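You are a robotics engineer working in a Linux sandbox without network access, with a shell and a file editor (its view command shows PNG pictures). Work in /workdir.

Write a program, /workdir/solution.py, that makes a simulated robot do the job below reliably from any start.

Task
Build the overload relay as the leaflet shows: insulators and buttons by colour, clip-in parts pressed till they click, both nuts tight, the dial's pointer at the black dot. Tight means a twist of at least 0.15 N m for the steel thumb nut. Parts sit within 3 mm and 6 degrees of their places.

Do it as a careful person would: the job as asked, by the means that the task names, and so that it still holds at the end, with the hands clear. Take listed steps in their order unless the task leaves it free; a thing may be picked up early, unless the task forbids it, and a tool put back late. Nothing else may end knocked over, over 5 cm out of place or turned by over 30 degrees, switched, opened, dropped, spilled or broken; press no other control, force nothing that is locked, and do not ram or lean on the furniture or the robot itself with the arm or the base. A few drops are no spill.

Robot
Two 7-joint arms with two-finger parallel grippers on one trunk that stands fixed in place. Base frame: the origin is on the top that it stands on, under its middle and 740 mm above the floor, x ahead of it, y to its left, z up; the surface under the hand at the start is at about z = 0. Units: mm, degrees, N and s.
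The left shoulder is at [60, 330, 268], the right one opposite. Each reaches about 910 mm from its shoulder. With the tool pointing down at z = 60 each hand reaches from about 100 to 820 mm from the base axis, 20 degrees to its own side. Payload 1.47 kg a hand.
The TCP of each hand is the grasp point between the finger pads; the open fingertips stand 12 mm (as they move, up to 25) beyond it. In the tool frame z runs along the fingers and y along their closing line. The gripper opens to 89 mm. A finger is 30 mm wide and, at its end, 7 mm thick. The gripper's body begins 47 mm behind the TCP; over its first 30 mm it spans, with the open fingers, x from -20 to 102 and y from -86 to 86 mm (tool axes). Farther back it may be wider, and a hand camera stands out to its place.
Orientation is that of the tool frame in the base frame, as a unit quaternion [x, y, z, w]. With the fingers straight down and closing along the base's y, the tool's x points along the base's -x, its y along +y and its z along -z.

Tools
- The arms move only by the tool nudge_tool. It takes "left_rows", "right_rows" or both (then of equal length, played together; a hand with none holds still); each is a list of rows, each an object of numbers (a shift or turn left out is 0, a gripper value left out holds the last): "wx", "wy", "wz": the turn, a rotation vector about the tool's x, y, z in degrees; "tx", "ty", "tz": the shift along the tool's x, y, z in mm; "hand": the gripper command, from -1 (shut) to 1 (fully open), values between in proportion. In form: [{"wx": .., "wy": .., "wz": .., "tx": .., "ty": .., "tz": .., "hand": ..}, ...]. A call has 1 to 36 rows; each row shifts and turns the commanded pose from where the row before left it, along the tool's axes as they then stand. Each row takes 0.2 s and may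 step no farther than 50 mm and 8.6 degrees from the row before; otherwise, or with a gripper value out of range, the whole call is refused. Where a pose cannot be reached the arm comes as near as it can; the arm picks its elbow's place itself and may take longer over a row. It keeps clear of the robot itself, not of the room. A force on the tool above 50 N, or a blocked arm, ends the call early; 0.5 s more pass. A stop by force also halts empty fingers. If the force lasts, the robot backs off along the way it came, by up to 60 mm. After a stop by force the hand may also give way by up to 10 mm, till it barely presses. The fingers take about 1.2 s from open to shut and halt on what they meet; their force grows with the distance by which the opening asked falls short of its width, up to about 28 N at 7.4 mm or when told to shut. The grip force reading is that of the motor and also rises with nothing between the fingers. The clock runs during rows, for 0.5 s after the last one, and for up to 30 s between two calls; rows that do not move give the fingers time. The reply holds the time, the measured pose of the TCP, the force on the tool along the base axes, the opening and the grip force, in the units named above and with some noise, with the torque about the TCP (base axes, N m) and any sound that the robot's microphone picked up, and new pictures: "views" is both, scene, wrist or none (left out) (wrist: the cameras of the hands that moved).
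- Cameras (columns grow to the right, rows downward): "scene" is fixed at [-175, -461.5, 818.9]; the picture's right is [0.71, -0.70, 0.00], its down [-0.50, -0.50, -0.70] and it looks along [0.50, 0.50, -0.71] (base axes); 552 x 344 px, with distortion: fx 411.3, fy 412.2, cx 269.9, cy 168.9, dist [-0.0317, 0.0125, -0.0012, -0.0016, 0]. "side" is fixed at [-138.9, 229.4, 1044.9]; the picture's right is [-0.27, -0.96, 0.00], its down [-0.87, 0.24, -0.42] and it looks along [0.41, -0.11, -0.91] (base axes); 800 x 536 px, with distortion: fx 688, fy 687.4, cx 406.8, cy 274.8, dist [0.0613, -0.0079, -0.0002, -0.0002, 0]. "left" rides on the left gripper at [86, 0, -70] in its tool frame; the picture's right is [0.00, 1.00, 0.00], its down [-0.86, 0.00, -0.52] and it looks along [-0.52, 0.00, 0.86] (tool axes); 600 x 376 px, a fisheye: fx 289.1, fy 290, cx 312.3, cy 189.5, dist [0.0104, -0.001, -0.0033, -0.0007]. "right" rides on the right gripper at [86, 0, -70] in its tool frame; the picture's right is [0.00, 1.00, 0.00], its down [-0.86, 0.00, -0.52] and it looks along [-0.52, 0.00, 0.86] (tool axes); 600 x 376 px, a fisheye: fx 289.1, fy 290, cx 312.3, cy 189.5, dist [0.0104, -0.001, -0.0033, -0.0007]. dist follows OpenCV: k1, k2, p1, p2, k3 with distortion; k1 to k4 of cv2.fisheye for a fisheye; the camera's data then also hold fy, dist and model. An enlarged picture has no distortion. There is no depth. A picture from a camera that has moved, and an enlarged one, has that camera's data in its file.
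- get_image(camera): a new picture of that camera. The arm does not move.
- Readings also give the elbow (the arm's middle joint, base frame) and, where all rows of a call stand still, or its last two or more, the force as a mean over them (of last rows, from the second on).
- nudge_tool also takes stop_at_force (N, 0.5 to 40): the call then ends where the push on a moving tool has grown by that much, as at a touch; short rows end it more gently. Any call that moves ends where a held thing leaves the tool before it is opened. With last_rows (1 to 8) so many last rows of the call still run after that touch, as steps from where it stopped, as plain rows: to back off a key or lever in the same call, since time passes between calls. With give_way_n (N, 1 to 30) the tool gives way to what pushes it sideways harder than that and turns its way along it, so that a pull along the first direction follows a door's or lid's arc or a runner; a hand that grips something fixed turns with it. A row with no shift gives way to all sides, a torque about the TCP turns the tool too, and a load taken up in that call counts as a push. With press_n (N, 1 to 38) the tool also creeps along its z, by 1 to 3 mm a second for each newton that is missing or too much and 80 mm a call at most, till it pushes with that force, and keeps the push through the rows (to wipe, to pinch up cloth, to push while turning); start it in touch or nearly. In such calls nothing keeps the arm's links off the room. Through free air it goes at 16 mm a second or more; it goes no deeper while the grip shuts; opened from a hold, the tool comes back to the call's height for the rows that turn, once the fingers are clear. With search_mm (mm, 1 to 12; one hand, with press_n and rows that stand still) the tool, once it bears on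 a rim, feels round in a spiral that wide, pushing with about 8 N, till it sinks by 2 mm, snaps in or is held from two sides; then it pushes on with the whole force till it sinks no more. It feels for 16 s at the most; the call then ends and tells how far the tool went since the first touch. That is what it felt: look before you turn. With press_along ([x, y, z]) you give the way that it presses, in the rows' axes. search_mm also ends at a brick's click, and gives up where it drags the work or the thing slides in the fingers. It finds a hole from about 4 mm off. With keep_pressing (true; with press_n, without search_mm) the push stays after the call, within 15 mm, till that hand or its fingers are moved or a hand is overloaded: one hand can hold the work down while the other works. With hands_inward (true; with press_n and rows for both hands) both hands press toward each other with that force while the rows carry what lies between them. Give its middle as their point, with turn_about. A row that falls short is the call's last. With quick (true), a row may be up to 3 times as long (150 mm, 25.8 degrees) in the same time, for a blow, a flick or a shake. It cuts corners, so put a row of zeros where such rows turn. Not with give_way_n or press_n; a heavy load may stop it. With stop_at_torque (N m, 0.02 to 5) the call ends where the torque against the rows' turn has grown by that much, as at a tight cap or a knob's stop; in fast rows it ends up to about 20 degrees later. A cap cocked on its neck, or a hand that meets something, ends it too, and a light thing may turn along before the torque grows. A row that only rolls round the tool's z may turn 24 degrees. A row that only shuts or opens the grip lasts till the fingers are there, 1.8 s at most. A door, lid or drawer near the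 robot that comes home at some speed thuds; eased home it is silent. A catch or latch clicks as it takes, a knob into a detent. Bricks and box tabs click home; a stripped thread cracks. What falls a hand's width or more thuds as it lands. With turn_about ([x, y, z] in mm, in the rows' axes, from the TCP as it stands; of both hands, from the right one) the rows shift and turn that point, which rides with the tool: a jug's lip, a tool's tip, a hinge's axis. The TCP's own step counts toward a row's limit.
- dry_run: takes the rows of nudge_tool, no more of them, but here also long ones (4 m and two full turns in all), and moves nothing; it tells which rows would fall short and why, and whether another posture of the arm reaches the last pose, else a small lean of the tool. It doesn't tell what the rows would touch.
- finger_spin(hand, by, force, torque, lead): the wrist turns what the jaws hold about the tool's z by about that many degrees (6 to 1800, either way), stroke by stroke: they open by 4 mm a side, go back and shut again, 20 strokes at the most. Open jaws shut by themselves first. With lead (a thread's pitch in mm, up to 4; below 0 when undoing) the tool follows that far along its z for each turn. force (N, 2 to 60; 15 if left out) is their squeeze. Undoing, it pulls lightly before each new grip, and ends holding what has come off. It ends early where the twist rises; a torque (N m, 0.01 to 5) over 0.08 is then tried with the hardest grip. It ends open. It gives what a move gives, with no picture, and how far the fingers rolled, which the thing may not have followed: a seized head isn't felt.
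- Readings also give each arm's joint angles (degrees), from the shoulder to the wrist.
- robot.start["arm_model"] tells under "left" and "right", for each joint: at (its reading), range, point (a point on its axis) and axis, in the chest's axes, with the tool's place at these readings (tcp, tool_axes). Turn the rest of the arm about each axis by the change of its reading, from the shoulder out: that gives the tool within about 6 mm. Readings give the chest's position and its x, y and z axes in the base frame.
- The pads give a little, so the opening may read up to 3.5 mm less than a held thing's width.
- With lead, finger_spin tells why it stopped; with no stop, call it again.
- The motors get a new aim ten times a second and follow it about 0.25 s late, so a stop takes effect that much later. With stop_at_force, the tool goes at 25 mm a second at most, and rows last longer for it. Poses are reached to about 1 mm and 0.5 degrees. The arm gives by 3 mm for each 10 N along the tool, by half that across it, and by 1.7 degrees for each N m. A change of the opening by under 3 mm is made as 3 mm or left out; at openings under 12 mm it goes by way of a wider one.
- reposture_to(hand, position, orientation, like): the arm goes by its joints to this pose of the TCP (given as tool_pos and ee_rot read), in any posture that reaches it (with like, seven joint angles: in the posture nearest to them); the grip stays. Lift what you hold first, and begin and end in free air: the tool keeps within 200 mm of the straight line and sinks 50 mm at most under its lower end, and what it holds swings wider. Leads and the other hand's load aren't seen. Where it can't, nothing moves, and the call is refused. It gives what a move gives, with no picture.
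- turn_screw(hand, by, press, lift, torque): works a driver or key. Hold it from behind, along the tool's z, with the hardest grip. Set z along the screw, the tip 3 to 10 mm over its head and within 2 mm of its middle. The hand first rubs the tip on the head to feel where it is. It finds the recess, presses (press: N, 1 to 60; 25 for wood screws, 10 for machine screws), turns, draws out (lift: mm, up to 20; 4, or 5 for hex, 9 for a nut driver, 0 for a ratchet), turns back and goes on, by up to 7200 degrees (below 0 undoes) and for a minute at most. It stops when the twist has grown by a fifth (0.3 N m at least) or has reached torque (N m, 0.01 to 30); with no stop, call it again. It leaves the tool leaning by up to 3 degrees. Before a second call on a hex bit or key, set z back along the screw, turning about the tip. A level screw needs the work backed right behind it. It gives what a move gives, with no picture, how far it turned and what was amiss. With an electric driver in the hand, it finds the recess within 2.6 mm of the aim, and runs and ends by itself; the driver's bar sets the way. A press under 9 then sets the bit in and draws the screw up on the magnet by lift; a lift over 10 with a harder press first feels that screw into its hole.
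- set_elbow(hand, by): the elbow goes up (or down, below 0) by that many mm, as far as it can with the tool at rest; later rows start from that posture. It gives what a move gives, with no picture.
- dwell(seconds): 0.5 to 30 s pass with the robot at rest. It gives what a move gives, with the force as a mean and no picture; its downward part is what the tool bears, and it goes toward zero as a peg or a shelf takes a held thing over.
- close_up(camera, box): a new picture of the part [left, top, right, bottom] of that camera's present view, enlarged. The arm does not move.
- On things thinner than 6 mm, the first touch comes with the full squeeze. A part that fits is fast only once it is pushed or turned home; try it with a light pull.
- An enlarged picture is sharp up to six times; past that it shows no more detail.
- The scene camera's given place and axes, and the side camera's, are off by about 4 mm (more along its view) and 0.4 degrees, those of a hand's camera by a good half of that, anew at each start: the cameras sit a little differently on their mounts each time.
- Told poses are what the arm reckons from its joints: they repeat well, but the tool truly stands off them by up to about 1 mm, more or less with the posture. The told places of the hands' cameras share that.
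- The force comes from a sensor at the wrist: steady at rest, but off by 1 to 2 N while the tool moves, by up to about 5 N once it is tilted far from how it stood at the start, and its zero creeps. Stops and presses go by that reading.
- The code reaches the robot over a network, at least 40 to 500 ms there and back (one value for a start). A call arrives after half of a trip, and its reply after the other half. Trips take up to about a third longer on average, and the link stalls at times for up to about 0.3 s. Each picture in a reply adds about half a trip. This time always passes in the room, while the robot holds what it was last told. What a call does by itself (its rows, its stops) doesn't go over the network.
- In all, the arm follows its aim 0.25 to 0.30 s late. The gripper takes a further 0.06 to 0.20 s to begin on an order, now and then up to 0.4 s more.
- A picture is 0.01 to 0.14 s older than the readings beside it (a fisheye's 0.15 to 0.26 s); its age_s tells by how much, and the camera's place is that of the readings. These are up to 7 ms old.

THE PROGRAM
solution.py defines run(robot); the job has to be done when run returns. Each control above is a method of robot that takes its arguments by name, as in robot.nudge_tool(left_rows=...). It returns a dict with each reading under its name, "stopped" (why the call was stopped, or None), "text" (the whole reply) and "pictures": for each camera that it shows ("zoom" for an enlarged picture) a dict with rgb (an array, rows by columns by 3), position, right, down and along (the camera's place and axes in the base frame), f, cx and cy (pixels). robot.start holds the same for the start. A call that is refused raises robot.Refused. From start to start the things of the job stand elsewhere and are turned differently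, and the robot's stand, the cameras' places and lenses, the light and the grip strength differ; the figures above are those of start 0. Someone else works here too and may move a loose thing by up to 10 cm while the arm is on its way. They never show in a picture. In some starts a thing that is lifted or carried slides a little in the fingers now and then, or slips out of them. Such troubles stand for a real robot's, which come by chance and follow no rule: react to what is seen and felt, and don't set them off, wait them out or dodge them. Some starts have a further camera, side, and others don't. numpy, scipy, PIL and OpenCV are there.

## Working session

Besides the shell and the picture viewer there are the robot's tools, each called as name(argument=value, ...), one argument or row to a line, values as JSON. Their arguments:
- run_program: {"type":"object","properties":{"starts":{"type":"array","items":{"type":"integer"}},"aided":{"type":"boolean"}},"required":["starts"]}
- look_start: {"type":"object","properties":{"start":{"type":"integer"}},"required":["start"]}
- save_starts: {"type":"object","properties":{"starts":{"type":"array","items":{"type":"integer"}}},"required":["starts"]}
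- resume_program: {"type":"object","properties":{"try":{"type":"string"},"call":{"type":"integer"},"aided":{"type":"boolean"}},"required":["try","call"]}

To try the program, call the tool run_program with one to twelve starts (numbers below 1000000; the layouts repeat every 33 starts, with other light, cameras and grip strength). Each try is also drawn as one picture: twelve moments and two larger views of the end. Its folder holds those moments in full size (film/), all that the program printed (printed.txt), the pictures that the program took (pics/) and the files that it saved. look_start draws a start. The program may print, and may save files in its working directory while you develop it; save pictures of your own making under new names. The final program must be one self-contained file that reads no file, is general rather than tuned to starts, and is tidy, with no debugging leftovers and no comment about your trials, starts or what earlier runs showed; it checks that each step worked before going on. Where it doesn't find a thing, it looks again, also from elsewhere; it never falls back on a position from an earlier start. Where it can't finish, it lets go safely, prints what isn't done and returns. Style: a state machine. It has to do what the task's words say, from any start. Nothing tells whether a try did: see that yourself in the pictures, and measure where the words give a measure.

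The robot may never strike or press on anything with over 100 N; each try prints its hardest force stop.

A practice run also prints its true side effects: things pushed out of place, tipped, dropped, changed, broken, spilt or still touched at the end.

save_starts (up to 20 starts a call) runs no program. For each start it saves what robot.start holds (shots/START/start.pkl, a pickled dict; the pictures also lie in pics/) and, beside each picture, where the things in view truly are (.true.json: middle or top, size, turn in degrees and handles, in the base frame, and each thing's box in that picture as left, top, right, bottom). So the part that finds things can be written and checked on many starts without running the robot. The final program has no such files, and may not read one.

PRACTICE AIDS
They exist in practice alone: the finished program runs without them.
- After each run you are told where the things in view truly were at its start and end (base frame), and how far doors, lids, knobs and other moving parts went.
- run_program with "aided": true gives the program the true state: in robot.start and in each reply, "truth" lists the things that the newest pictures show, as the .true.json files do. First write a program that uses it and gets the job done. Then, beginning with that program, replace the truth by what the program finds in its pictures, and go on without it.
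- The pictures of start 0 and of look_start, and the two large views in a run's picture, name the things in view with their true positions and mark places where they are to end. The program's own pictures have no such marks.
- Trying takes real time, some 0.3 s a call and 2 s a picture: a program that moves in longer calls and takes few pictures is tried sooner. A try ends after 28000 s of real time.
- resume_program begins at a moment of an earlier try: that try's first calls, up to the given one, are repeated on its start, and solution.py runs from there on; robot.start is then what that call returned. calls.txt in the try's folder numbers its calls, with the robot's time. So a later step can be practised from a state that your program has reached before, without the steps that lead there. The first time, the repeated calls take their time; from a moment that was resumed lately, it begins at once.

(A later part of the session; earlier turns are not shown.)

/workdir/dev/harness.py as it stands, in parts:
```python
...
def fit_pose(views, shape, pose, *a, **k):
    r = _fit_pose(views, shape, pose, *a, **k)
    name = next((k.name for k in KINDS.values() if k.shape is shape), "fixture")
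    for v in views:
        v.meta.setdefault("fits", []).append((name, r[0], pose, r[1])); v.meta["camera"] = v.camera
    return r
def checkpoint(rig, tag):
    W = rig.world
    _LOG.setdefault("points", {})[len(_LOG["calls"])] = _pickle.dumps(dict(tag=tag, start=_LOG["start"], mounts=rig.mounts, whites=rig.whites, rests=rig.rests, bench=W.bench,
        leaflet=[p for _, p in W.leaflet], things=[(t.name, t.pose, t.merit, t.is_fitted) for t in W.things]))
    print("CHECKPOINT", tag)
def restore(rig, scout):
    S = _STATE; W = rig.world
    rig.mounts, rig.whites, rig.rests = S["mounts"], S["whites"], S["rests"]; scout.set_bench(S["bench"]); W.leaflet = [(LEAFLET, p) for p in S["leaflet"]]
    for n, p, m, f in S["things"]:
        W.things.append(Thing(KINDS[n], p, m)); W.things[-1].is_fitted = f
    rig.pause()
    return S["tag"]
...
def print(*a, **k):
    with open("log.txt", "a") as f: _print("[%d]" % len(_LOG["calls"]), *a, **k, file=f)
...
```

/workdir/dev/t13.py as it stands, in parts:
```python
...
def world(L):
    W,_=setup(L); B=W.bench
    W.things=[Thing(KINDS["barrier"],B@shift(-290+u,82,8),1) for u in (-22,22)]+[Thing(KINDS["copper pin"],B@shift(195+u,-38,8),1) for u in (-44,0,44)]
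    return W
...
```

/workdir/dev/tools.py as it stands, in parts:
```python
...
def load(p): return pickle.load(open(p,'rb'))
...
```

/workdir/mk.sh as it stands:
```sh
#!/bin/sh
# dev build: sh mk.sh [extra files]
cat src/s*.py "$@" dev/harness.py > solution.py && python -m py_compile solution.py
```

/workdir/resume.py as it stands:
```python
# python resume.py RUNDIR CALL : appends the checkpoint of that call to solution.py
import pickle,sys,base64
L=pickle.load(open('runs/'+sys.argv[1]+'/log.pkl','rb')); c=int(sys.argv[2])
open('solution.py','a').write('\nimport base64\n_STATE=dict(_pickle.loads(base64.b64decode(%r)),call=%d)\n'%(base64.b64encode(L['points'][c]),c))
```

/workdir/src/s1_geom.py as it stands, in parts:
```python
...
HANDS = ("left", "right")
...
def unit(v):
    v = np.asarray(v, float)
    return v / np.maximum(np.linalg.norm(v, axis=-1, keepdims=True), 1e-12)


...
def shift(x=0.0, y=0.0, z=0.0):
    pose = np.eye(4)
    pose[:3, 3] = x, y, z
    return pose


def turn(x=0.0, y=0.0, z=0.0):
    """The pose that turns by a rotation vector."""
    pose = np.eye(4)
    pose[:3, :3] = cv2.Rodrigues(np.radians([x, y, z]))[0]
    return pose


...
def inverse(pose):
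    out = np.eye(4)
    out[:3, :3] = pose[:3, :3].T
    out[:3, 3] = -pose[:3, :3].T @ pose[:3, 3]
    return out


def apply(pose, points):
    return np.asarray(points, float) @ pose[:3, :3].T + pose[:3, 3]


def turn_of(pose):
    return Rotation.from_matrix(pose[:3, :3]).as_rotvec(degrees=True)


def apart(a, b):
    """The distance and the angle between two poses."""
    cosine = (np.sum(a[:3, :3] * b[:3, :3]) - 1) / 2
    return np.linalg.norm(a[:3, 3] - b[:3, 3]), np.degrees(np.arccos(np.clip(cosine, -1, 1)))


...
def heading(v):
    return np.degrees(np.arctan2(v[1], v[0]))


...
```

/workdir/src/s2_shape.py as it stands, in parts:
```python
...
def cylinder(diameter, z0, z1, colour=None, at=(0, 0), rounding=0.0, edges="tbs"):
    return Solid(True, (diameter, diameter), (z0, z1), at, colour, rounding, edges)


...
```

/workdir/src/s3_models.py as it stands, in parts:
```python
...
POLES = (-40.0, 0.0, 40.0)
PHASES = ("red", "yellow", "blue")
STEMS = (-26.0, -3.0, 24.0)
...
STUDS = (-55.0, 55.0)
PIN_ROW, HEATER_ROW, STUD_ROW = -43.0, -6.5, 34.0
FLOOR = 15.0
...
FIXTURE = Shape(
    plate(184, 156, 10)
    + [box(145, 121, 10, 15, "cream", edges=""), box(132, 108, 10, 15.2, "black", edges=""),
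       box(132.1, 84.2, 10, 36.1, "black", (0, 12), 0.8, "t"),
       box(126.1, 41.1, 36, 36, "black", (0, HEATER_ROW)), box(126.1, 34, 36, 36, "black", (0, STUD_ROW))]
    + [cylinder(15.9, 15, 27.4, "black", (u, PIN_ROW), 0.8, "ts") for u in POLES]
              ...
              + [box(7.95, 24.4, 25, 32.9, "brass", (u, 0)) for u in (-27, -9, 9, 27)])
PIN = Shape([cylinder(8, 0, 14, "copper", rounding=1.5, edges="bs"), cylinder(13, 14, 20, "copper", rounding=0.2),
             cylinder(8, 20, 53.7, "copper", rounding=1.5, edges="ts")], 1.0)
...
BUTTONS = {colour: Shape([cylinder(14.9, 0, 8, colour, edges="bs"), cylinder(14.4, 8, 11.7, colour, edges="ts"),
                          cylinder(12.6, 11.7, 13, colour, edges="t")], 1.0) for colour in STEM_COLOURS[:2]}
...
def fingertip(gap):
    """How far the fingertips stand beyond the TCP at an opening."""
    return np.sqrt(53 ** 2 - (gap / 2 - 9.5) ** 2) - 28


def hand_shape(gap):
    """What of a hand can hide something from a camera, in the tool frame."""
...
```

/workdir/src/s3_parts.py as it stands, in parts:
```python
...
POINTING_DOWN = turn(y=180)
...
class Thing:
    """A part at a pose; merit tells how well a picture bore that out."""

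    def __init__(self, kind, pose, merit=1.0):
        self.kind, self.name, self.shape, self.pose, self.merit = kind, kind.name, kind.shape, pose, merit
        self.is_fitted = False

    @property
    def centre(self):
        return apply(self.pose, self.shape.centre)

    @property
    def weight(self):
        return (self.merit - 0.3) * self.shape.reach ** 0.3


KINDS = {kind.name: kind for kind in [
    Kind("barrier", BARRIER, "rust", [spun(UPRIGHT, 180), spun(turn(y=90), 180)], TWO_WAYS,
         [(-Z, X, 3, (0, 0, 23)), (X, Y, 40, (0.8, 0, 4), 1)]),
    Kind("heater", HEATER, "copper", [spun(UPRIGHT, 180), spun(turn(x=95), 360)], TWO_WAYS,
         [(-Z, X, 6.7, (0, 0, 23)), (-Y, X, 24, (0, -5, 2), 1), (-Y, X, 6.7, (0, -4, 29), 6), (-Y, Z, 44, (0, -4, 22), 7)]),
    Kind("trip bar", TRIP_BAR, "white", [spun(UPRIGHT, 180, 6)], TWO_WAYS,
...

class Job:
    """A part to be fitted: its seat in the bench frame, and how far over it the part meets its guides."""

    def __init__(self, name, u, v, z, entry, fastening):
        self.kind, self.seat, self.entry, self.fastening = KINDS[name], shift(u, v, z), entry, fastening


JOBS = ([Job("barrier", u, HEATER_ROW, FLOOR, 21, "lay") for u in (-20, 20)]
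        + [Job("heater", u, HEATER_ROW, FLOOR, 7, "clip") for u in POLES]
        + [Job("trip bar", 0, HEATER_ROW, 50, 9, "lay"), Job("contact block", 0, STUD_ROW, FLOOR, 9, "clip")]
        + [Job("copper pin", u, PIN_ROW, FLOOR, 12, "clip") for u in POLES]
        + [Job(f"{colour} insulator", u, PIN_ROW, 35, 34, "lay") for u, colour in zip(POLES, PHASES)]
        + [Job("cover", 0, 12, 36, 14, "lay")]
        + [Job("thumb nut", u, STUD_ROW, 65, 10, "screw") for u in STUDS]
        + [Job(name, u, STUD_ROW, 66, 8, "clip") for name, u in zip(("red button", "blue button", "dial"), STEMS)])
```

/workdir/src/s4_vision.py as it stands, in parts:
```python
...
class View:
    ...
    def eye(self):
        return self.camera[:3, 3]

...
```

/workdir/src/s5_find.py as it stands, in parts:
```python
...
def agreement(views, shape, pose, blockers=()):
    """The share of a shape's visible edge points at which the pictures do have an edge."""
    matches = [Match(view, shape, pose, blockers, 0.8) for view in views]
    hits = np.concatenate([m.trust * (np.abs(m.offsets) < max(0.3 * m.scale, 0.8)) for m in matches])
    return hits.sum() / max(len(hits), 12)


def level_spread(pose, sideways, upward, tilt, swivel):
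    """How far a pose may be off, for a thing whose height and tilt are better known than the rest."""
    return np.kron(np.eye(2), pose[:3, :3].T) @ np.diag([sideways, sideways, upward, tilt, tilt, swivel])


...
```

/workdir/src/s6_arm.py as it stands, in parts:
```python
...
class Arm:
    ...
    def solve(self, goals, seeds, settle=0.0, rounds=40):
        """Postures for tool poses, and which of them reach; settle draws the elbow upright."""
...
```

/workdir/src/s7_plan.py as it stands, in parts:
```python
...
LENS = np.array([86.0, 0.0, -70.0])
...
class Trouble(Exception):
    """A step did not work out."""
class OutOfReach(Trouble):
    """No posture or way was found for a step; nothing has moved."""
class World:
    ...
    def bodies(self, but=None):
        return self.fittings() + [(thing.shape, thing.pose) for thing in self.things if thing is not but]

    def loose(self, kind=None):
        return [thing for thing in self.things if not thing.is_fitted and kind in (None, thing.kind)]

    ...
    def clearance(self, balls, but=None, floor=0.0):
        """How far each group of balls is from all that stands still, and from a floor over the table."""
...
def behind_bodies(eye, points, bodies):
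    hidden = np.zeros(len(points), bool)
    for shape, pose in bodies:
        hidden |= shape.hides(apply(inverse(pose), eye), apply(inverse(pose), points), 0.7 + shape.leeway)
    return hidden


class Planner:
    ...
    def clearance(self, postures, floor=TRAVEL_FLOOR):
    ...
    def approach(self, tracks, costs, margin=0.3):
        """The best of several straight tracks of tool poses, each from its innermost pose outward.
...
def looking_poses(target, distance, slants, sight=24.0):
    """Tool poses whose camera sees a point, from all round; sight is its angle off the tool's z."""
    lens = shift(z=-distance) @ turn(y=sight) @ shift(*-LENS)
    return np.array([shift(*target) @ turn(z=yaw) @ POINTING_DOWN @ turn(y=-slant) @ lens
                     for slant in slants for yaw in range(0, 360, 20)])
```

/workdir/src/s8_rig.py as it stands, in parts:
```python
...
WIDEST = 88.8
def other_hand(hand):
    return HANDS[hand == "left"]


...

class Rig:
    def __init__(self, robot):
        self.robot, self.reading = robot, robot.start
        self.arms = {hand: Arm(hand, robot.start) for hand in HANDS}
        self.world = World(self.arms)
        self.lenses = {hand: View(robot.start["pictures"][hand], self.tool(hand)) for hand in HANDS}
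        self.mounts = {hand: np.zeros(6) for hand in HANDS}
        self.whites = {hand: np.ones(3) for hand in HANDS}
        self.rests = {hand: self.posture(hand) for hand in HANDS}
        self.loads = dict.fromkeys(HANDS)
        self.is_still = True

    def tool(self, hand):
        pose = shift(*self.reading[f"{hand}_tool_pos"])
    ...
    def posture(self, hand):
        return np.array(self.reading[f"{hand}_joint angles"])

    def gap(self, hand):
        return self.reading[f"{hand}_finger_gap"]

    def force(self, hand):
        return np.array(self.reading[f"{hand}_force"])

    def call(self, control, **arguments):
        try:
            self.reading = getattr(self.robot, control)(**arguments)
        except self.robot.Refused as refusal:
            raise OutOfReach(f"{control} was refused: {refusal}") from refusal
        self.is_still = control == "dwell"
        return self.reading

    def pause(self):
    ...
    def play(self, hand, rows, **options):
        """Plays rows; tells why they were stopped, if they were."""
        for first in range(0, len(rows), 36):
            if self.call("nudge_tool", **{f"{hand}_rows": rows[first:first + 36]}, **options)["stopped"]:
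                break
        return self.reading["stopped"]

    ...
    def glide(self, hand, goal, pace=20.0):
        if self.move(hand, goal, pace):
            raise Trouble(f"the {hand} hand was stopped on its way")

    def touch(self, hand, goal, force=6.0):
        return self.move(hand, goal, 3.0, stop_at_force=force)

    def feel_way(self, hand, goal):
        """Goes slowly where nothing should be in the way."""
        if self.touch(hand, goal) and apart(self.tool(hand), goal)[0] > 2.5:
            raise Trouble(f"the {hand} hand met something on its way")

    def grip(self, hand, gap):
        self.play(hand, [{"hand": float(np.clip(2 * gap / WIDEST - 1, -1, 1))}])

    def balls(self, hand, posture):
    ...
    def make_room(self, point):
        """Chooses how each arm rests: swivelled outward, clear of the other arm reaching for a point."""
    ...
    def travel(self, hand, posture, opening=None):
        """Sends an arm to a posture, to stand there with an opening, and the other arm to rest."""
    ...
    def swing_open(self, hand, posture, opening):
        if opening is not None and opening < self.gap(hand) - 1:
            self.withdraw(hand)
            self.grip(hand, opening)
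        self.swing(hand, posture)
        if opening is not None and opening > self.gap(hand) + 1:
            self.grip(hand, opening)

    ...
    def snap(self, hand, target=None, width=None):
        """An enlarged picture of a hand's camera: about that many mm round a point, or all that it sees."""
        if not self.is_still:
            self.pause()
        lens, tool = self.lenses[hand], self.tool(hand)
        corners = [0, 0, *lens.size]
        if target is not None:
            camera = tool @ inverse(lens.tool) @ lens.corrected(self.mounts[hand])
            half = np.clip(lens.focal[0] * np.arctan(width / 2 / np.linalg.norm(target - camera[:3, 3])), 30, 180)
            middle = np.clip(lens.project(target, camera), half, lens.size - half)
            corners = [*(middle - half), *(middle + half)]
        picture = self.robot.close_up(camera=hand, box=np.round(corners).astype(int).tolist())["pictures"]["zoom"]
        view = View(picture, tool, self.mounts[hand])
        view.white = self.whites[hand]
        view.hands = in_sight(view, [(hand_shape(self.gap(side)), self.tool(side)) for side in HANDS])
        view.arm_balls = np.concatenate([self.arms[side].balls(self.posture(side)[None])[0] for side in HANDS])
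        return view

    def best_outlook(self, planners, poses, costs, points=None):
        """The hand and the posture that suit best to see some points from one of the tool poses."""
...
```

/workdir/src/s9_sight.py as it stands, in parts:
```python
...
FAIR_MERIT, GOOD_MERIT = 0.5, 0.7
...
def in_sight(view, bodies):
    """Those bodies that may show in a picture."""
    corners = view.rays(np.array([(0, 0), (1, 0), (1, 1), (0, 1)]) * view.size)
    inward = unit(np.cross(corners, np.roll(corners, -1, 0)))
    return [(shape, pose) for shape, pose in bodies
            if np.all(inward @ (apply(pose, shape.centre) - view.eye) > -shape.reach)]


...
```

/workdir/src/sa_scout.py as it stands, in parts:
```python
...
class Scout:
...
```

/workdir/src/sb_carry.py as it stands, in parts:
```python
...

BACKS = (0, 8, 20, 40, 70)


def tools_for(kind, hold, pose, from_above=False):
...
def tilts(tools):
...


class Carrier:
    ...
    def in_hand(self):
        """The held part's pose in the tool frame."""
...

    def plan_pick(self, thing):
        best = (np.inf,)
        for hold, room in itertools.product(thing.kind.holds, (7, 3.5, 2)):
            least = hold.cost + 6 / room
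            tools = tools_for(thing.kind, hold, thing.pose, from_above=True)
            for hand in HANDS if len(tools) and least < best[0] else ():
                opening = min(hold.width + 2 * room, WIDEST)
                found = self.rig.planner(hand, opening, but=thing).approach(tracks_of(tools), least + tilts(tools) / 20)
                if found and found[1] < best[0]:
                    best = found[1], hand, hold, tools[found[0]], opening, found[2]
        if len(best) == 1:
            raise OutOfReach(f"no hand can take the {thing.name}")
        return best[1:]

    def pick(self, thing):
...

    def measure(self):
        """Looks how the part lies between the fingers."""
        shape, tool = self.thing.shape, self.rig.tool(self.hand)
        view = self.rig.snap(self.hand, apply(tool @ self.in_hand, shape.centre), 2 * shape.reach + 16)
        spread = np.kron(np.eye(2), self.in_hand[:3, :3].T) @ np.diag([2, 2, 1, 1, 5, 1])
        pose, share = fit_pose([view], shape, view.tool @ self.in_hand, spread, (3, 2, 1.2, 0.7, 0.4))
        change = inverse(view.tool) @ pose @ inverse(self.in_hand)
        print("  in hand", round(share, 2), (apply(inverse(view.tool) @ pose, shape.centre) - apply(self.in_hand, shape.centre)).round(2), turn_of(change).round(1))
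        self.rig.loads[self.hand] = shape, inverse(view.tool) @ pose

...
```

View /tmp/a.png

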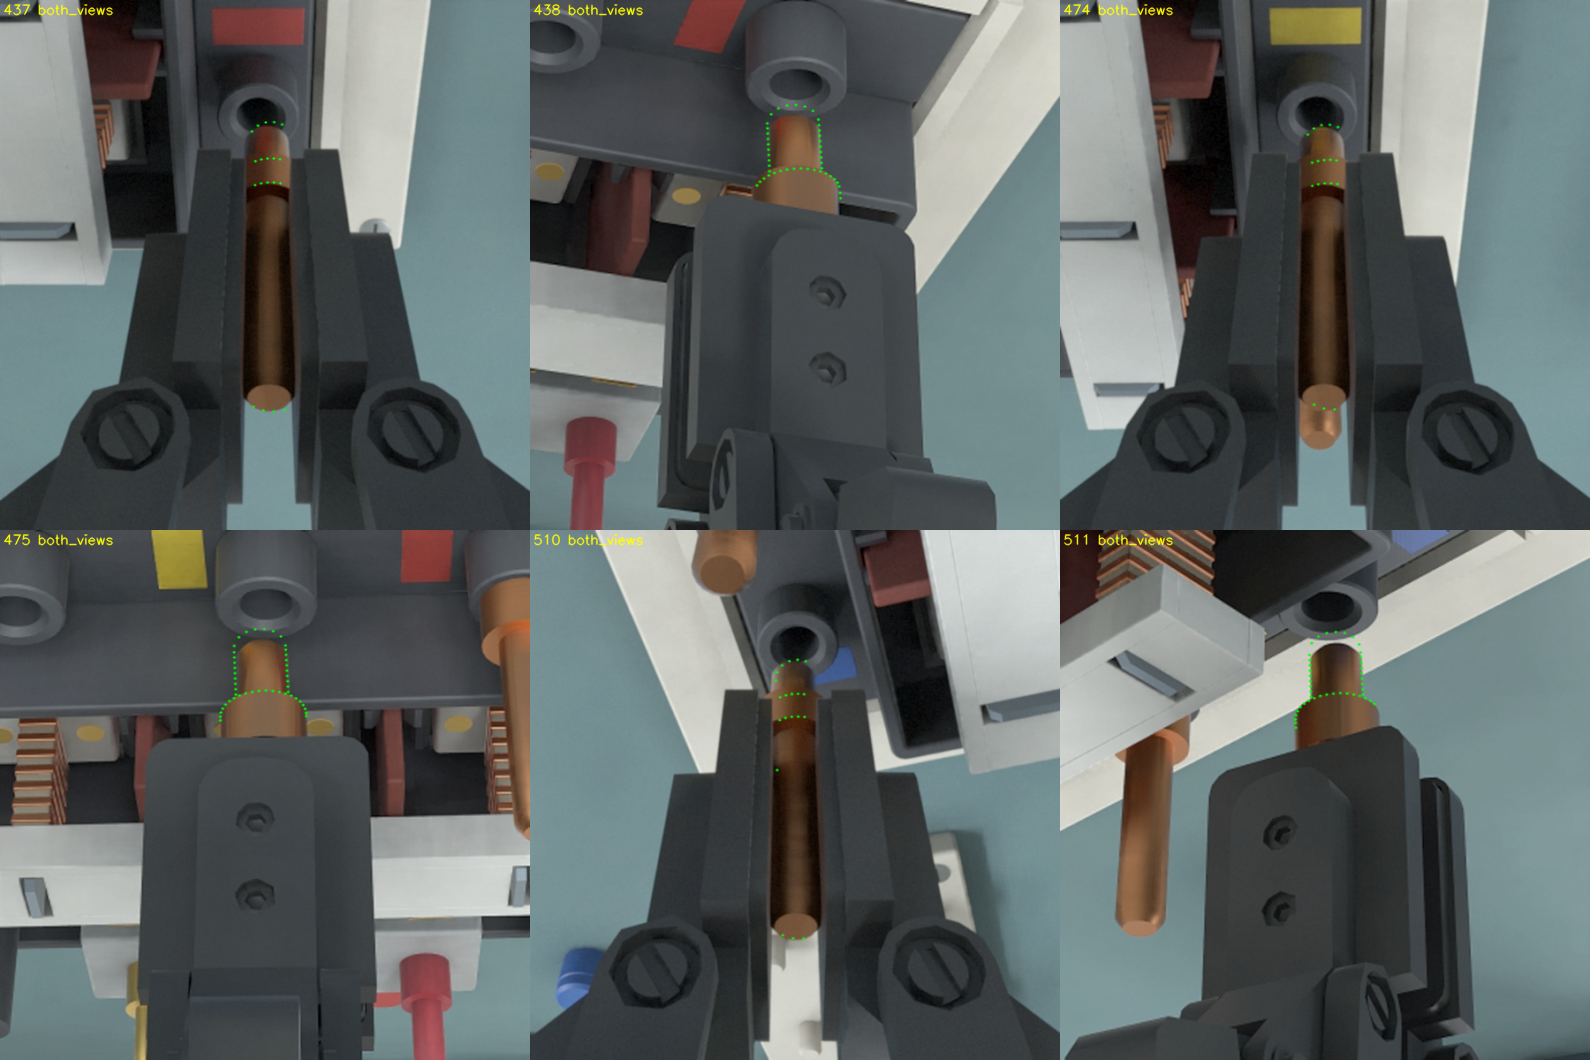

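```bash
cd /workdir && python - <<'E'
def sub(p, old, new, count=1):
    s=open(p).read(); assert old in s, (p, old); open(p,'w').write(s.replace(old,new,count))
sub('src/s3_models.py','cylinder(8, 0, 14, "copper", rounding=1.5, edges="bs"), cylinder(13, 14, 20,','cylinder(8, 0, 12, "copper", rounding=1.5, edges="bs"), cylinder(13, 12, 20,')
s=open('src/s3_parts.py').read()
s=s[:s.index('class Job:')]+'''class Job:
    """A part to be fitted: its seat in the bench frame, and how far over it the part meets its guides.

    push: the fingers' opening and the height on the part at which they can press it from above.
    """

    def __init__(self, name, u, v, z, entry, fastening, push=None):
        self.kind, self.seat, self.entry, self.fastening, self.push = KINDS[name], shift(u, v, z), entry, fastening, push


JOBS = ([Job("barrier", u, HEATER_ROW, FLOOR, 21, "lay") for u in (-20, 20)]
        + [Job("heater", u, HEATER_ROW, FLOOR, 7, "clip") for u in POLES]
        + [Job("trip bar", 0, HEATER_ROW, 50, 9, "lay"), Job("contact block", 0, STUD_ROW, FLOOR, 9, "clip", (14, 36))]
        + [Job("copper pin", u, PIN_ROW, FLOOR, 12, "clip") for u in POLES]
        + [Job(f"{colour} insulator", u, PIN_ROW, 35, 34, "lay") for u, colour in zip(POLES, PHASES)]
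        + [Job("cover", 0, 12, 36, 14, "lay")]
        + [Job("thumb nut", u, STUD_ROW, 65, 10, "screw") for u in STUDS]
        + [Job(f"{colour} button", u, STUD_ROW, 65, 9, "clip", (0, 13)) for colour, u in zip(BUTTONS, STEMS)]
        + [Job("dial", STEMS[2], STUD_ROW, 66, 8, "clip", (0, 12))])


'''
open('src/s3_parts.py','w').write(s)

sub('src/s8_rig.py','''        self.is_still = True

''','''        self.is_still, self.has_clicked = True, False

''')
sub('src/s8_rig.py','''    def force(self, hand):
        return np.array(self.reading[f"{hand}_force"])
''','''    def force(self, hand):  #D
        return np.array(self.reading[f"{hand}_force"])  #D
#D
    def twist(self, hand):
        """The torque against a turn about the tool's z."""
        return -self.tool(hand)[:3, 2] @ self.reading[f"{hand}_torque"]
''')
sub('src/s8_rig.py','''        self.is_still = control == "dwell"
''','''        self.is_still = control == "dwell"
        self.has_clicked |= any(sound in str(self.reading.get("heard")) for sound in ("snap", "click"))
''')
sub('src/s8_rig.py','''        self.play(hand, [{"hand": float(np.clip(2 * gap / WIDEST - 1, -1, 1))}])
''','''        self.play(hand, [grip_row(gap)])
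''')
sub('src/s8_rig.py','''class Rig:
''','''def grip_row(gap):
    return {"hand": float(np.clip(2 * gap / WIDEST - 1, -1, 1))}


class Rig:
''')
E
cat > src/sc_fit.py <<'E'
# ---------------------------------------------------------------------------------------
# Fitting parts
# ---------------------------------------------------------------------------------------

HOVER, AIMING_HEIGHT = 100.0, 48.0
THREAD_START, PITCH, TIGHT = 6.2, 1.0, 0.22


class Fitter:
    """Fits the part that the carrier holds. seat: where it belongs, as that hand's camera sees it."""

    def __init__(self, rig, carrier, job):
        self.rig, self.carrier, self.world, self.job, self.hand = rig, carrier, rig.world, job, carrier.hand
        self.name, self.shape = job.kind.name, job.kind.shape
        rig.make_room(apply(self.world.bench, job.seat[:3, 3]))
        self.place, self.hover, self.room = self.plan()
        self.seat = self.world.bench @ self.place

    def plan(self):
        """Which way round the part goes in, the posture over it, and how far each finger may open there."""
        job, carrier = self.job, self.carrier
        places = np.array([job.seat @ symmetry for symmetry in job.kind.symmetries])
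        tools = self.world.bench @ places @ inverse(carrier.in_hand)
        upright = tilts(tools) < (4 if job.fastening == "screw" else 30)
        tracks = [[shift(z=rise) @ tool for rise in np.linspace(0, HOVER - job.seat[2, 3], 7)] for tool in tools[upright]]
        for room in (5, 3, 2) if tracks else ():
            found = self.rig.planner(self.hand, carrier.hold.width + 2 * room).approach(tracks, np.zeros(len(tracks)))
            if found:
                return places[upright][found[0]], found[2], room
        raise OutOfReach(f"the {self.name} can't be brought to its seat as it is held")

    def over_seat(self, height):
        return shift(z=height) @ self.seat @ inverse(self.carrier.in_hand)

    def height(self):
        return (self.carrier.held - self.seat)[2, 3]
#D
    def report(self, tag):  #D
        p = inverse(self.seat) @ self.rig.tool(self.hand) @ self.ih  #D
        print("   ", tag, p[:3, 3].round(1), turn_of(p).round(1), self.rig.force(self.hand).round(), round(self.rig.twist(self.hand), 3), "gap", self.rig.gap(self.hand), (self.rig.reading["stopped"] or "")[:70], self.rig.reading.get("heard", ""))  #D

    def bring(self):
        """Brings the part over its seat and measures both there, with both cameras."""
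        rig, carrier = self.rig, self.carrier
        rig.travel(self.hand, self.hover)
        carrier.measure()
        self.post_watcher()
        rig.glide(self.hand, self.over_seat(self.aiming_height()), 10)
        bench, views = self.both_views(carrier.held)
        carrier.measure(views)
        self.seat = bench @ self.place
        self.ih = carrier.in_hand  #D

    def aiming_height(self):
        return max(self.job.entry + 9, AIMING_HEIGHT - self.place[2, 3])

    def post_watcher(self):
        """Brings the other hand's camera to where it sees the held part, across the sight of the first."""
        rig, watcher = self.rig, other_hand(self.hand)
        tool = self.over_seat(self.aiming_height())
        held = tool @ self.carrier.in_hand
        target = apply(held, (0, 0, 5))
        poses = looking_poses(target, 300, (55, 65, 45), 30.0)
        eyes = poses[:, :3, :3] @ LENS + poses[:, :3, 3]
        hand = [(hand_shape(rig.gap(self.hand)), tool)]
        hidden = np.array([behind_bodies(eye, apply(held, self.shape.point[::4]), hand).mean() for eye in eyes])
        crossing = 1 - (unit(eyes - target) @ unit(apply(tool, LENS) - target)) ** 2
        costs = np.repeat([0, 0.3, 0.6], len(poses) // 3) - 6 * np.minimum(4 * (1 - hidden), 1) * np.minimum(crossing / 0.7, 1)
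        costs += 1.5 * (poses[:, :3, 1] @ tool[:3, 1]) ** 2
        postures, _ = rig.arms[self.hand].solve(np.array([rig.tool(self.hand), self.over_seat(0)]), [rig.posture(self.hand)] * 2)
        planner = rig.planner(watcher, WIDEST, beside=list(postures))
        _, outlook = rig.best_outlook({watcher: planner}, poses, costs, target + list(itertools.product((-5, 5), repeat=3)))
        rig.swing_open(watcher, outlook, WIDEST)

    def sight_fixture(self, hand):
        rig, bench = self.rig, self.world.bench
        view = rig.snap(hand, apply(bench, (0, 0, 30)), 200)
        loads = [(load[0], rig.tool(side) @ load[1]) for side, load in rig.loads.items() if load]
        blockers = in_sight(view, self.world.bodies()[1:] + loads)
        pose, share = fit_pose([view], FIXTURE, bench, level_spread(bench, 2, 2, 0.3, 0.5), (3, 2, 1.3, 0.9, 0.6), blockers)
        print("  fixture", hand, round(share, 2), (inverse(bench) @ pose)[:3, 3].round(2), turn_of(inverse(bench) @ pose).round(2))  #D
        return pose if share > FAIR_MERIT else bench

    def both_views(self, pose):
        """Where the working hand's camera puts the fixture, and both cameras' pictures of the part, made to agree on that."""
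        benches = {hand: self.sight_fixture(hand) for hand in HANDS}
        views = [self.rig.snap(hand, apply(pose, self.shape.centre), 2 * self.shape.reach + 20) for hand in HANDS]
        for hand, view in zip(HANDS, views):
            view.camera = benches[self.hand] @ inverse(benches[hand]) @ view.camera
        return benches[self.hand], views

    def press(self, force, **options):
        """Pushes straight down till the tool sinks no more or something clicks."""
        for _ in range(4):
            before = self.rig.tool(self.hand)
            self.rig.play(self.hand, [{}] * 8, press_n=force, press_along=(-before[2, :3]).tolist(), **options)
            self.report("press %d %s" % (force, options))  #D
            if self.rig.has_clicked or (before - self.rig.tool(self.hand))[2, 3] < 2:
                return

    def insert(self):
        """Lowers the part into its guides, as far as it goes without force."""
        rig, job = self.rig, self.job
        entered = {"lay": 2.0, "clip": 3.5, "screw": THREAD_START + 2.5}[job.fastening]
        rig.has_clicked = False
        rig.feel_way(self.hand, self.over_seat(job.entry + 3))
        self.report("corrected")  #D
        rig.touch(self.hand, self.over_seat(-4))
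        self.report("touch")  #D
        self.press(5, give_way_n=2)
        if self.height() > max(job.entry - 3, entered):
            self.press(8, search_mm=3)
        for force in (10, 17):
            if entered < self.height() < job.entry - 3:
                self.press(force, give_way_n=2)
        self.carrier.confirm_hold()
        if self.height() > entered and not rig.has_clicked:
            raise Trouble(f"the {self.name} does not go in")

    def click_home(self, forces):
        for force in forces:
            if not self.rig.has_clicked:
                self.press(force, give_way_n=2)

    def clip(self):
        """Presses till it clicks: in the grip, and then from above if the part would slide through the fingers."""
        self.click_home((10, 17) if self.job.push else (10, 17, 24, 31, 38, 38))
        self.release()
        if self.job.push and not self.rig.has_clicked:
            self.push_from_above()
        if not self.rig.has_clicked:
            raise Trouble(f"the {self.name} did not click")

    def push_from_above(self):
        rig, (gap, top) = self.rig, self.job.push
        above = rig.tool(self.hand)
        tool = shift(*apply(self.seat, (0, 0, top)) - apply(above, (0, 0, fingertip(gap)))) @ above
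        rig.grip(self.hand, gap)
        rig.feel_way(self.hand, shift(z=10) @ tool)
        rig.touch(self.hand, shift(z=-3) @ tool)
        self.click_home((17, 24, 31, 38, 38))
        rig.glide(self.hand, above, 40)

    def free_rolls(self):
        """The least and the most that the tool can be rolled from where it stands."""
        rig, arm = self.rig, self.rig.arms[self.hand]
        rolls = np.arange(-240, 241, 6)
        postures = rig.posture(self.hand) + np.outer(rolls * arm.axes[6, 2], np.eye(7)[6])
        planner = rig.planner(self.hand, 10, beside=[rig.posture(other_hand(self.hand))])
        barred = (planner.clearance(postures, 0) < 0) | (postures[:, 6] < arm.low[6] + 15) | (postures[:, 6] > arm.high[6] - 15)
        return max(rolls[barred & (rolls < 0)], default=-246) + 6, min(rolls[barred & (rolls > 0)], default=246) - 6

    def screw(self):
        """Turns the nut down stroke by stroke. The fingers open only just clear of it, for the stems stand close."""
        rig, hand = self.rig, self.hand
        ajar = grip_row(self.carrier.hold.width + 4.5)
        rig.play(hand, [ajar])
        start, idle = rig.tool(hand), rig.twist(hand)
        least, most = self.free_rolls()
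        first = max(least, min(most, 96) - 192)
        count = int(min(most - first, 192) // 24)
        print("  rolls", least, most, first, count)  #D
        for stroke in range(int(1.6 * 360 * THREAD_START / PITCH / 24 / max(count, 1))):
            sunk = min((stroke + 0.5) * 24 * count / 360 * PITCH, THREAD_START - 0.5)
            goal = shift(z=-sunk) @ start @ turn(z=first)
            back = first if stroke == 0 else -24 * count
            rig.play(hand, [ajar] + [{"wz": float(back / 10)}] * 10)
            rig.glide(hand, goal)
            self.report("back")  #D
            stopped = rig.play(hand, [grip_row(0)] + [{"wz": 12.0}] * 2 * count, stop_at_torque=0.1)
            self.report("stroke")  #D
            if stopped:
                break
        for _ in range(8):
            rig.play(hand, [{"wz": 1.0}] * 5 + [{}] * 2, stop_at_torque=0.3)
            self.report("tighten")  #D
            if rig.twist(hand) - idle > 0.45:
                break
        self.room = 2.3
        self.release()

    def release(self):
        pose = self.carrier.held
        self.carrier.let_go(self.room)
        self.rig.glide(self.hand, shift(z=HOVER - self.place[2, 3]) @ self.rig.tool(self.hand), 40)

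    def inspect(self):
        """The part as it sits in the relay, with a merit that tells how plainly it is seen there."""
        bench, views = self.both_views(self.seat)
        seat = bench @ self.place
        pose, share = fit_pose(views, self.shape, seat, level_spread(seat, 1.5, 3, 3, 3), (3, 2, 1, 0.6), self.world.bodies())
        print("  seated", round(share, 2), (inverse(seat) @ pose)[:3, 3].round(2), turn_of(inverse(seat) @ pose).round(1))  #D
        thing = Thing(self.job.kind, self.world.bench @ inverse(bench) @ pose, share)
        distance, angle = apart(seat, pose)
        thing.is_fitted = share > FAIR_MERIT and distance < 2 and angle < 4
        return thing


E
python - <<'E'
def sub(p, old, new, count=1):
    s=open(p).read(); assert old in s, (p, old); open(p,'w').write(s.replace(old,new,count))
p='/workdir/src/sb_carry.py'
s=open(p).read()
s=s[:s.index('    def measure(self):')]+'''    def is_holding(self):
        return self.hand is not None and self.rig.gap(self.hand) > 0.4 * self.hold.width

    def confirm_hold(self):
        if not self.is_holding():
            raise Trouble(f"the {self.thing.name} slipped from the fingers")

    def measure(self, views=None):
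        """Looks how the part lies between the fingers, in which it may have slid."""
        self.confirm_hold()
        shape = self.thing.shape
        views = views or [self.rig.snap(self.hand, apply(self.held, shape.centre), 2 * shape.reach + 20)]
        tool, pivot = self.rig.tool(self.hand), shift(z=fingertip(self.hold.width) - 5)
        spread = np.kron(np.eye(2), self.in_hand[:3, :3].T) @ np.diag([2.5, 1.5, 2.5 if len(views) > 1 else 1, 1, 5, 1])
        fits = []
        for slide in SLIDES:
            guess = tool @ pivot @ slide @ inverse(pivot) @ self.in_hand
            fits.append(fit_pose(views, shape, guess, spread, (3, 2, 1.2, 0.7, 0.4), self.world.bodies()))
            if fits[0][1] > GOOD_MERIT:
                break
        pose, share = max(fits, key=lambda fit: fit[1])
        print("  in hand", len(views), len(fits), [round(float(agreement([v], shape, pose, self.world.bodies())), 2) for v in views], (apply(inverse(tool) @ pose, shape.centre) - apply(self.in_hand, shape.centre)).round(2), turn_of(inverse(tool) @ pose @ inverse(self.in_hand)).round(1))  #D
        if share < FAIR_MERIT:
            raise Trouble(f"the {self.thing.name} does not lie in the fingers as it should")
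        self.rig.loads[self.hand] = shape, inverse(tool) @ pose

    def let_go(self, room):
        self.rig.grip(self.hand, min(self.hold.width + 2 * room, WIDEST))
        self.rig.loads[self.hand] = self.hand = None


'''
open(p,'w').write(s)
sub(p,'''    def plan_pick(self, thing):''','''    @property
    def held(self):
        return self.rig.tool(self.hand) @ self.in_hand

    def plan_pick(self, thing):''')
sub(p,'BACKS = (0, 8, 20, 40, 70)\n','''BACKS = (0, 8, 20, 40, 70)
SLIDES = [shift(x, 0, z) @ turn(y=angle) for x, z, angle in itertools.product((0, -4, 4), (0, -4, 4, 8), (0, -12, 12))]
''')
E
cat > dev/e6.py <<'E'
def run(robot):
    rig = Rig(robot); scout = Scout(rig); W = rig.world
    first = restore(rig, scout)
    C = Carrier(rig, scout)
    for n, job in list(enumerate(JOBS))[first:first+1]:
        checkpoint(rig, n)
        thing = W.loose(job.kind)[-1]
        C.pick(thing)
        F = Fitter(rig, C, job)
        F.bring(); F.insert()
        {"lay": F.release, "clip": F.clip, "screw": F.screw}[job.fastening]()
        W.things.append(F.inspect())
E
sh mk.sh dev/e6.py && python resume.py 024_start1 709
```

```text
(no output)
```

resume_program(
  try="024_start1",
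  call=709,
  aided=true,
)

```text
start 1: the program ran to its end; ended at 1170 s after 82 calls; force stops 0; side effects: none; picture: runs/025_start1/film.png
truly, at the start (base frame, mm): red insulator middle [120.0, -226.0, 5.0], turned 72.0 degrees; yellow insulator middle [194.0, -323.0, 5.0], turned -121.0 degrees; blue insulator middle [121.0, -154.0, 5.0], turned -161.0 degrees; red phase barrier middle [379.0, 242.0, 18.0], turned -88.0 degrees; red phase barrier middle [380.0, 198.0, 18.0], turned -88.0 degrees; white trip bar middle [435.0, 89.0, -3.0], turned -56.0 degrees; grey relay cover middle [485.0, -419.0, 13.0], turned -115.0 degrees; bimetal heater middle [166.0, 66.0, 2.0], turned 113.0 degrees; copper pin middle [275.0, -225.0, 28.0], turned -88.0 degrees; bimetal heater middle [410.0, -140.0, 2.0], turned -77.0 degrees; copper pin middle [277.0, -269.0, 28.0], turned -88.0 degrees; bimetal heater middle [121.0, -109.0, 2.0], turned -56.0 degrees; copper pin middle [278.0, -313.0, 28.0], turned -88.0 degrees; grey contact block middle [501.0, 297.0, 5.0], turned 28.0 degrees; steel thumb nut middle [191.0, -475.0, 0.0], turned -131.0 degrees; steel thumb nut middle [365.0, -354.0, 0.0], turned -53.0 degrees
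truly, at the end (base frame, mm): red insulator middle [263.0, -33.0, 41.0], turned 90.0 degrees; yellow insulator middle [265.0, -74.0, 41.0], turned 92.0 degrees; blue insulator middle [266.0, -114.0, 41.0], turned 64.0 degrees; red phase barrier middle [301.0, -53.0, 25.0], turned 92.0 degrees; red phase barrier middle [302.0, -93.0, 25.0], turned 92.0 degrees; white trip bar middle [301.0, -72.0, 48.0], turned -88.0 degrees; grey relay cover middle [321.0, -71.0, 49.0], turned -88.0 degrees; bimetal heater middle [301.0, -72.0, 31.0], turned 92.0 degrees; copper pin middle [264.0, -34.0, 36.0], turned 107.0 degrees; bimetal heater middle [300.0, -32.0, 31.0], turned 92.0 degrees; copper pin middle [265.0, -73.0, 36.0], turned 107.0 degrees; bimetal heater middle [302.0, -112.0, 31.0], turned -89.0 degrees; copper pin middle [266.0, -113.0, 36.0], turned 16.0 degrees; grey contact block middle [342.0, -73.0, 38.0], turned -88.0 degrees; steel thumb nut middle [191.0, -475.0, 0.0], turned -131.0 degrees; steel thumb nut middle [340.0, -16.0, 65.0], turned -75.0 degrees
```

```bash
cd /workdir && cat runs/025_start1/log.txt | cut -c1-170 | head -70
```

```text
[710] CHECKPOINT 14
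[710] pick thumb nut right 21.3 0.0 35.3 [  -5.  -18.    0.  160.    0.   37. -124.]
[716]   seen [0.91 0.95 1.   1.   1.  ] [1.17 3.24]
[719]   seen [0.89 0.97 1.   1.   1.  ] [0.28 1.47]
[721]   gap 22.0 21.3
[724]   in hand 1 36 [0.71] [-1.25  0.3   1.62] [ 0.2 -0.1  0. ]
[727]   in hand 1 1 [0.93] [ 0.96 -0.68 -0.85] [ 0.   0.7 -0. ]
[732]   fixture left 0.9 [-0.73  0.88 -1.07] [-0.03  0.15 -0.1 ]
[733]   fixture right 0.96 [-0.43 -0.46  0.44] [-0.1   0.04 -0.01]
[735]   in hand 2 1 [0.82, 0.89] [ 0.75  0.44 -1.04] [ 0.1  0.6 -0. ]
[736]     corrected [ 0.4 -0.7 12.6] [0.2 0.2 0. ] [-1. -0. -0.] -0.012 gap 22.0  
[737]     touch [0.4 0.6 8.9] [0.2 0.2 0. ] [-1.  0. -1.] -0.011 gap 22.0 stopped in row 3 (right hand): the force on the tool changed by as muc 
[738]     press 5 {'give_way_n': 2} [0.3 0.7 6.6] [0.4 0.  0. ] [-1. -0.  5.] 0.001 gap 21.7  
[739]     press 5 {'give_way_n': 2} [0.2 0.8 6.6] [0.1 0.  0.2] [-1. -0.  5.] 0.01 gap 21.7  
[740]   rolls -102 216 -96 8
[742]     back [0.1 1.5 6. ] [-1.   1.5 96.1] [-0.  0. -0.] -0.011 gap 25.6  
[743]     stroke [-0.5  0.6  5.1] [  0.9  -1.1 -95.9] [ 0. -2. -0.] -0.002 gap 22.0  
[745]     back [0.7 1.9 5.8] [-0.9  1.5 95.9] [-0.  0. -0.] -0.01 gap 26.0  
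[746]     stroke [-1.   0.2  5.2] [  0.7  -1.3 -96. ] [-2. -3. -0.] 0.012 gap 22.0  
[748]     back [1.2 0.9 4.7] [-1.   1.4 95.8] [-0. -0. -0.] -0.001 gap 26.0  
[749]     stroke [-1.2  0.2  4.4] [  0.7  -1.2 -96.6] [-2. -3. -0.] 0.012 gap 20.7  
[751]     back [0.9 1.7 4.7] [-1.1  1.2 95.8] [-0.  0. -0.] -0.01 gap 26.4  
[752]     stroke [-1.   0.2  4.2] [  1.2  -1.4 -95.8] [-2. -1. -0.] -0.03 gap 21.7  
[754]     back [0.8 1.7 4.2] [-1.1  1.3 95.9] [-0.  0. -0.] -0.01 gap 25.6  
[755]     stroke [-0.4  0.7  3.4] [  1.   -1.6 -95.9] [-1. -3.  1.] 0.01 gap 22.0  
[757]     back [0.5 1.6 3.8] [-1.2  1.5 95.9] [-0.  0. -0.] -0.011 gap 26.0  
[758]     stroke [-0.4  0.7  3.2] [  0.9  -1.3 -96.1] [ 0. -3. -0.] -0.001 gap 20.7  
[760]     back [0.6 1.1 3.5] [-1.   1.4 96. ] [-1. -0. -0.] -0.012 gap 26.4  
[761]     stroke [-0.2  0.3  2.7] [  1.2  -1.1 -96.3] [ 0.  0. -0.] -0.001 gap 21.7  
[763]     back [0.9 2.1 3.1] [-1.2  1.6 96. ] [-1. -0. -0.] -0.013 gap 25.6  
[764]     stroke [-1.8  0.2  2.3] [  0.7  -1.3 -95.8] [-2. -4.  2.] 0.01 gap 22.0  
[766]     back [1.1 2.  1.8] [-1.1  1.5 96. ] [-0.  0. -0.] -0.011 gap 26.0  
[767]     stroke [-1.6  0.1  1. ] [  0.8  -1.2 -96.4] [-2. -2. -0.] 0.001 gap 21.3  
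[769]     back [0.9 2.4 2.5] [-1.1  1.2 95.9] [-1. -0. -1.] -0.002 gap 26.4  
[770]     stroke [-0.4  0.8  1.7] [  1.2  -1.6 -95.8] [ 0. -2. -0.] 0.009 gap 21.7  
[772]     back [1.  1.2 0.3] [-1.2  1.2 95.9] [-0.  0. -0.] -0.021 gap 25.6  
[773]     stroke [-1.1  0.3 -0.2] [  0.8  -1.4 -96.1] [-2. -3. -0.] 0.018 gap 22.0  
[775]     back [1.1 2.7 1. ] [-1.   1.4 96.1] [-0. -0. -0.] -0.011 gap 26.0  
[776]     stroke [1.  0.2 0.8] [-0.7  0.7 44.9] [-2.  0.  0.] -0.062 gap 20.7 stopped in row 7 (right hand): the torque grew by the amount asked; th 
[777]     tighten [ 1.7 -0.1  1. ] [-0.6  0.7 40.3] [-0. -0.  0.] 0.118 gap 21.3  
[778]     tighten [ 1.5 -0.5  1. ] [-0.5  0.6 35.5] [-0. -0.  0.] 0.209 gap 21.3  
[779]     tighten [ 1.3 -0.5  1. ] [-0.5  0.4 30.1] [-0.  0. -0.] 0.218 gap 21.3  
[780]     tighten [ 1.4 -0.6  0.9] [-0.4  0.3 25.4] [-1. -1.  0.] 0.159 gap 21.7  
[781]     tighten [ 1.1 -0.7  0.9] [-0.4  0.4 20.2] [-1. -0. -0.] 0.177 gap 22.0  
[782]     tighten [ 1.3 -0.9  0.9] [-0.3  0.1 15.1] [-1. -0. -0.] 0.138 gap 22.0  
[783]     tighten [ 0.9 -0.7  0.7] [-0.4  0.2 10.1] [-0.  0. -0.] 0.098 gap 22.0  
[784]     tighten [ 1.  -0.9  0.7] [-0.4 -0.2  5.2] [-1.  0. -0.] 0.04 gap 21.7  
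[788]   fixture left 0.86 [-0.72  0.87 -1.11] [-0.03  0.16 -0.11]
[789]   fixture right 0.91 [-0.31 -0.51  0.25] [-0.04  0.03 -0.  ]
[791]   seated 0.9 [0.41 0.05 0.67] [-0.1  0.3  0.3]
[791] real 282 s, cpu 3 s, calls 791, pictures 12
```

```bash
cd /workdir && cat > dev/sub.py <<'E'
def sub(p, old, new, count=1):
    p='/workdir/src/'+p if not p.startswith('/') else p
    import glob; p=glob.glob(p+'*')[0]
    s=open(p).read(); assert old in s, (p, old); open(p,'w').write(s.replace(old,new,count))
def span(p, a, b, new):
    import glob; p=glob.glob('/workdir/src/'+p+'*')[0]
    s=open(p).read(); i=s.index(a); j=s.index(b,i+1) if b else len(s); open(p,'w').write(s[:i]+new+s[j:])
E
PYTHONPATH=dev python - <<'E'
from sub import *
span('sc','    def screw(self):','    def release(self)','''    def screw(self):
        """Turns the nut down stroke by stroke. The fingers open only just clear of it, for the stems stand close."""
        rig, hand = self.rig, self.hand
        ajar = grip_row(self.carrier.hold.width + 4.5)
        start = shift(*self.seat[:2, 3], rig.tool(hand)[2, 3]) @ turn(z=heading(-rig.tool(hand)[:, 0])) @ POINTING_DOWN
        rig.play(hand, [ajar])
        least, most = self.free_rolls()
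        first = max(least, min(most, 96) - 192)
        count = int(min(most - first, 192) // 24)
        print("  rolls", least, most, first, count)  #D
        for stroke in range(int(1.6 * 360 * THREAD_START / PITCH / 24 / max(count, 1))):
            sunk = min((stroke + 0.5) * 24 * count / 360 * PITCH, THREAD_START - 0.5)
            goal = shift(z=-sunk) @ start @ turn(z=first)
            back = first if stroke == 0 else -24 * count
            rig.play(hand, [ajar] + [{"wz": float(back / 10)}] * 10)
            self.report("rolled")  #D
            rig.glide(hand, goal)
            self.report("back")  #D
            stopped = rig.play(hand, [grip_row(0)] + [{"wz": 12.0}] * 2 * count, stop_at_torque=0.1)
            self.report("stroke")  #D
            if stopped:
                break
        for torque in (0.2, 0.25, 0.3, 0.35, 0.4, 0.5, 0.25):
            rig.play(hand, [ajar])
            rig.glide(hand, goal)
            rig.grip(hand, 0)
            self.report("shut")  #D
            rig.play(hand, [{"wz": 2.5}] * 24, stop_at_torque=torque)
            self.report("tighten %.2f" % torque)  #D
        self.room = 2.3
        self.release()

''')
E
sed -i 's/p = inverse(self.seat) @ self.rig.tool(self.hand) @ self.ih  #D/p = inverse(self.seat) @ self.rig.tool(self.hand) @ (shift(0, 0, self.ih[2, 3]) @ POINTING_DOWN if self.job.fastening == "screw" else self.ih)  #D/' src/sc_fit.py
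sh mk.sh dev/e6.py && python resume.py 024_start1 709
```

```text
(no output)
```

resume_program(
  try="024_start1",
  call=709,
  aided=true,
)

```text
start 1: the program ran to its end; ended at 1213 s after 102 calls; force stops 0; side effects: none; picture: runs/026_start1/film.png
truly, at the start (base frame, mm): red insulator middle [120.0, -226.0, 5.0], turned 72.0 degrees; yellow insulator middle [194.0, -323.0, 5.0], turned -121.0 degrees; blue insulator middle [121.0, -154.0, 5.0], turned -161.0 degrees; red phase barrier middle [379.0, 242.0, 18.0], turned -88.0 degrees; red phase barrier middle [380.0, 198.0, 18.0], turned -88.0 degrees; white trip bar middle [435.0, 89.0, -3.0], turned -56.0 degrees; grey relay cover middle [485.0, -419.0, 13.0], turned -115.0 degrees; bimetal heater middle [166.0, 66.0, 2.0], turned 113.0 degrees; copper pin middle [275.0, -225.0, 28.0], turned -88.0 degrees; bimetal heater middle [410.0, -140.0, 2.0], turned -77.0 degrees; copper pin middle [277.0, -269.0, 28.0], turned -88.0 degrees; bimetal heater middle [121.0, -109.0, 2.0], turned -56.0 degrees; copper pin middle [278.0, -313.0, 28.0], turned -88.0 degrees; grey contact block middle [501.0, 297.0, 5.0], turned 28.0 degrees; steel thumb nut middle [191.0, -475.0, 0.0], turned -131.0 degrees; steel thumb nut middle [365.0, -354.0, 0.0], turned -53.0 degrees
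truly, at the end (base frame, mm): red insulator middle [263.0, -34.0, 41.0], turned 90.0 degrees; yellow insulator middle [265.0, -75.0, 41.0], turned 93.0 degrees; blue insulator middle [266.0, -115.0, 41.0], turned 67.0 degrees; grey relay cover middle [320.0, -72.0, 49.0], turned -88.0 degrees; copper pin middle [263.0, -34.0, 36.0], turned 107.0 degrees; copper pin middle [265.0, -74.0, 36.0], turned 107.0 degrees; copper pin middle [266.0, -114.0, 36.0], turned 16.0 degrees; grey contact block middle [342.0, -74.0, 38.0], turned -88.0 degrees; steel thumb nut middle [191.0, -475.0, 0.0], turned -131.0 degrees; steel thumb nut middle [340.0, -17.0, 65.0], turned -153.0 degrees; red button cap middle [433.0, -47.0, 0.0], turned 23.0 degrees; blue button cap middle [173.0, -233.0, 0.0], turned 179.0 degrees; white dial middle [290.0, -458.0, 0.0], turned 122.0 degrees; black relay housing middle [308.0, -73.0, 36.0], turned -88.0 degrees; leaflet middle [595.0, -65.0, 126.0], turned -87.0 degrees
```

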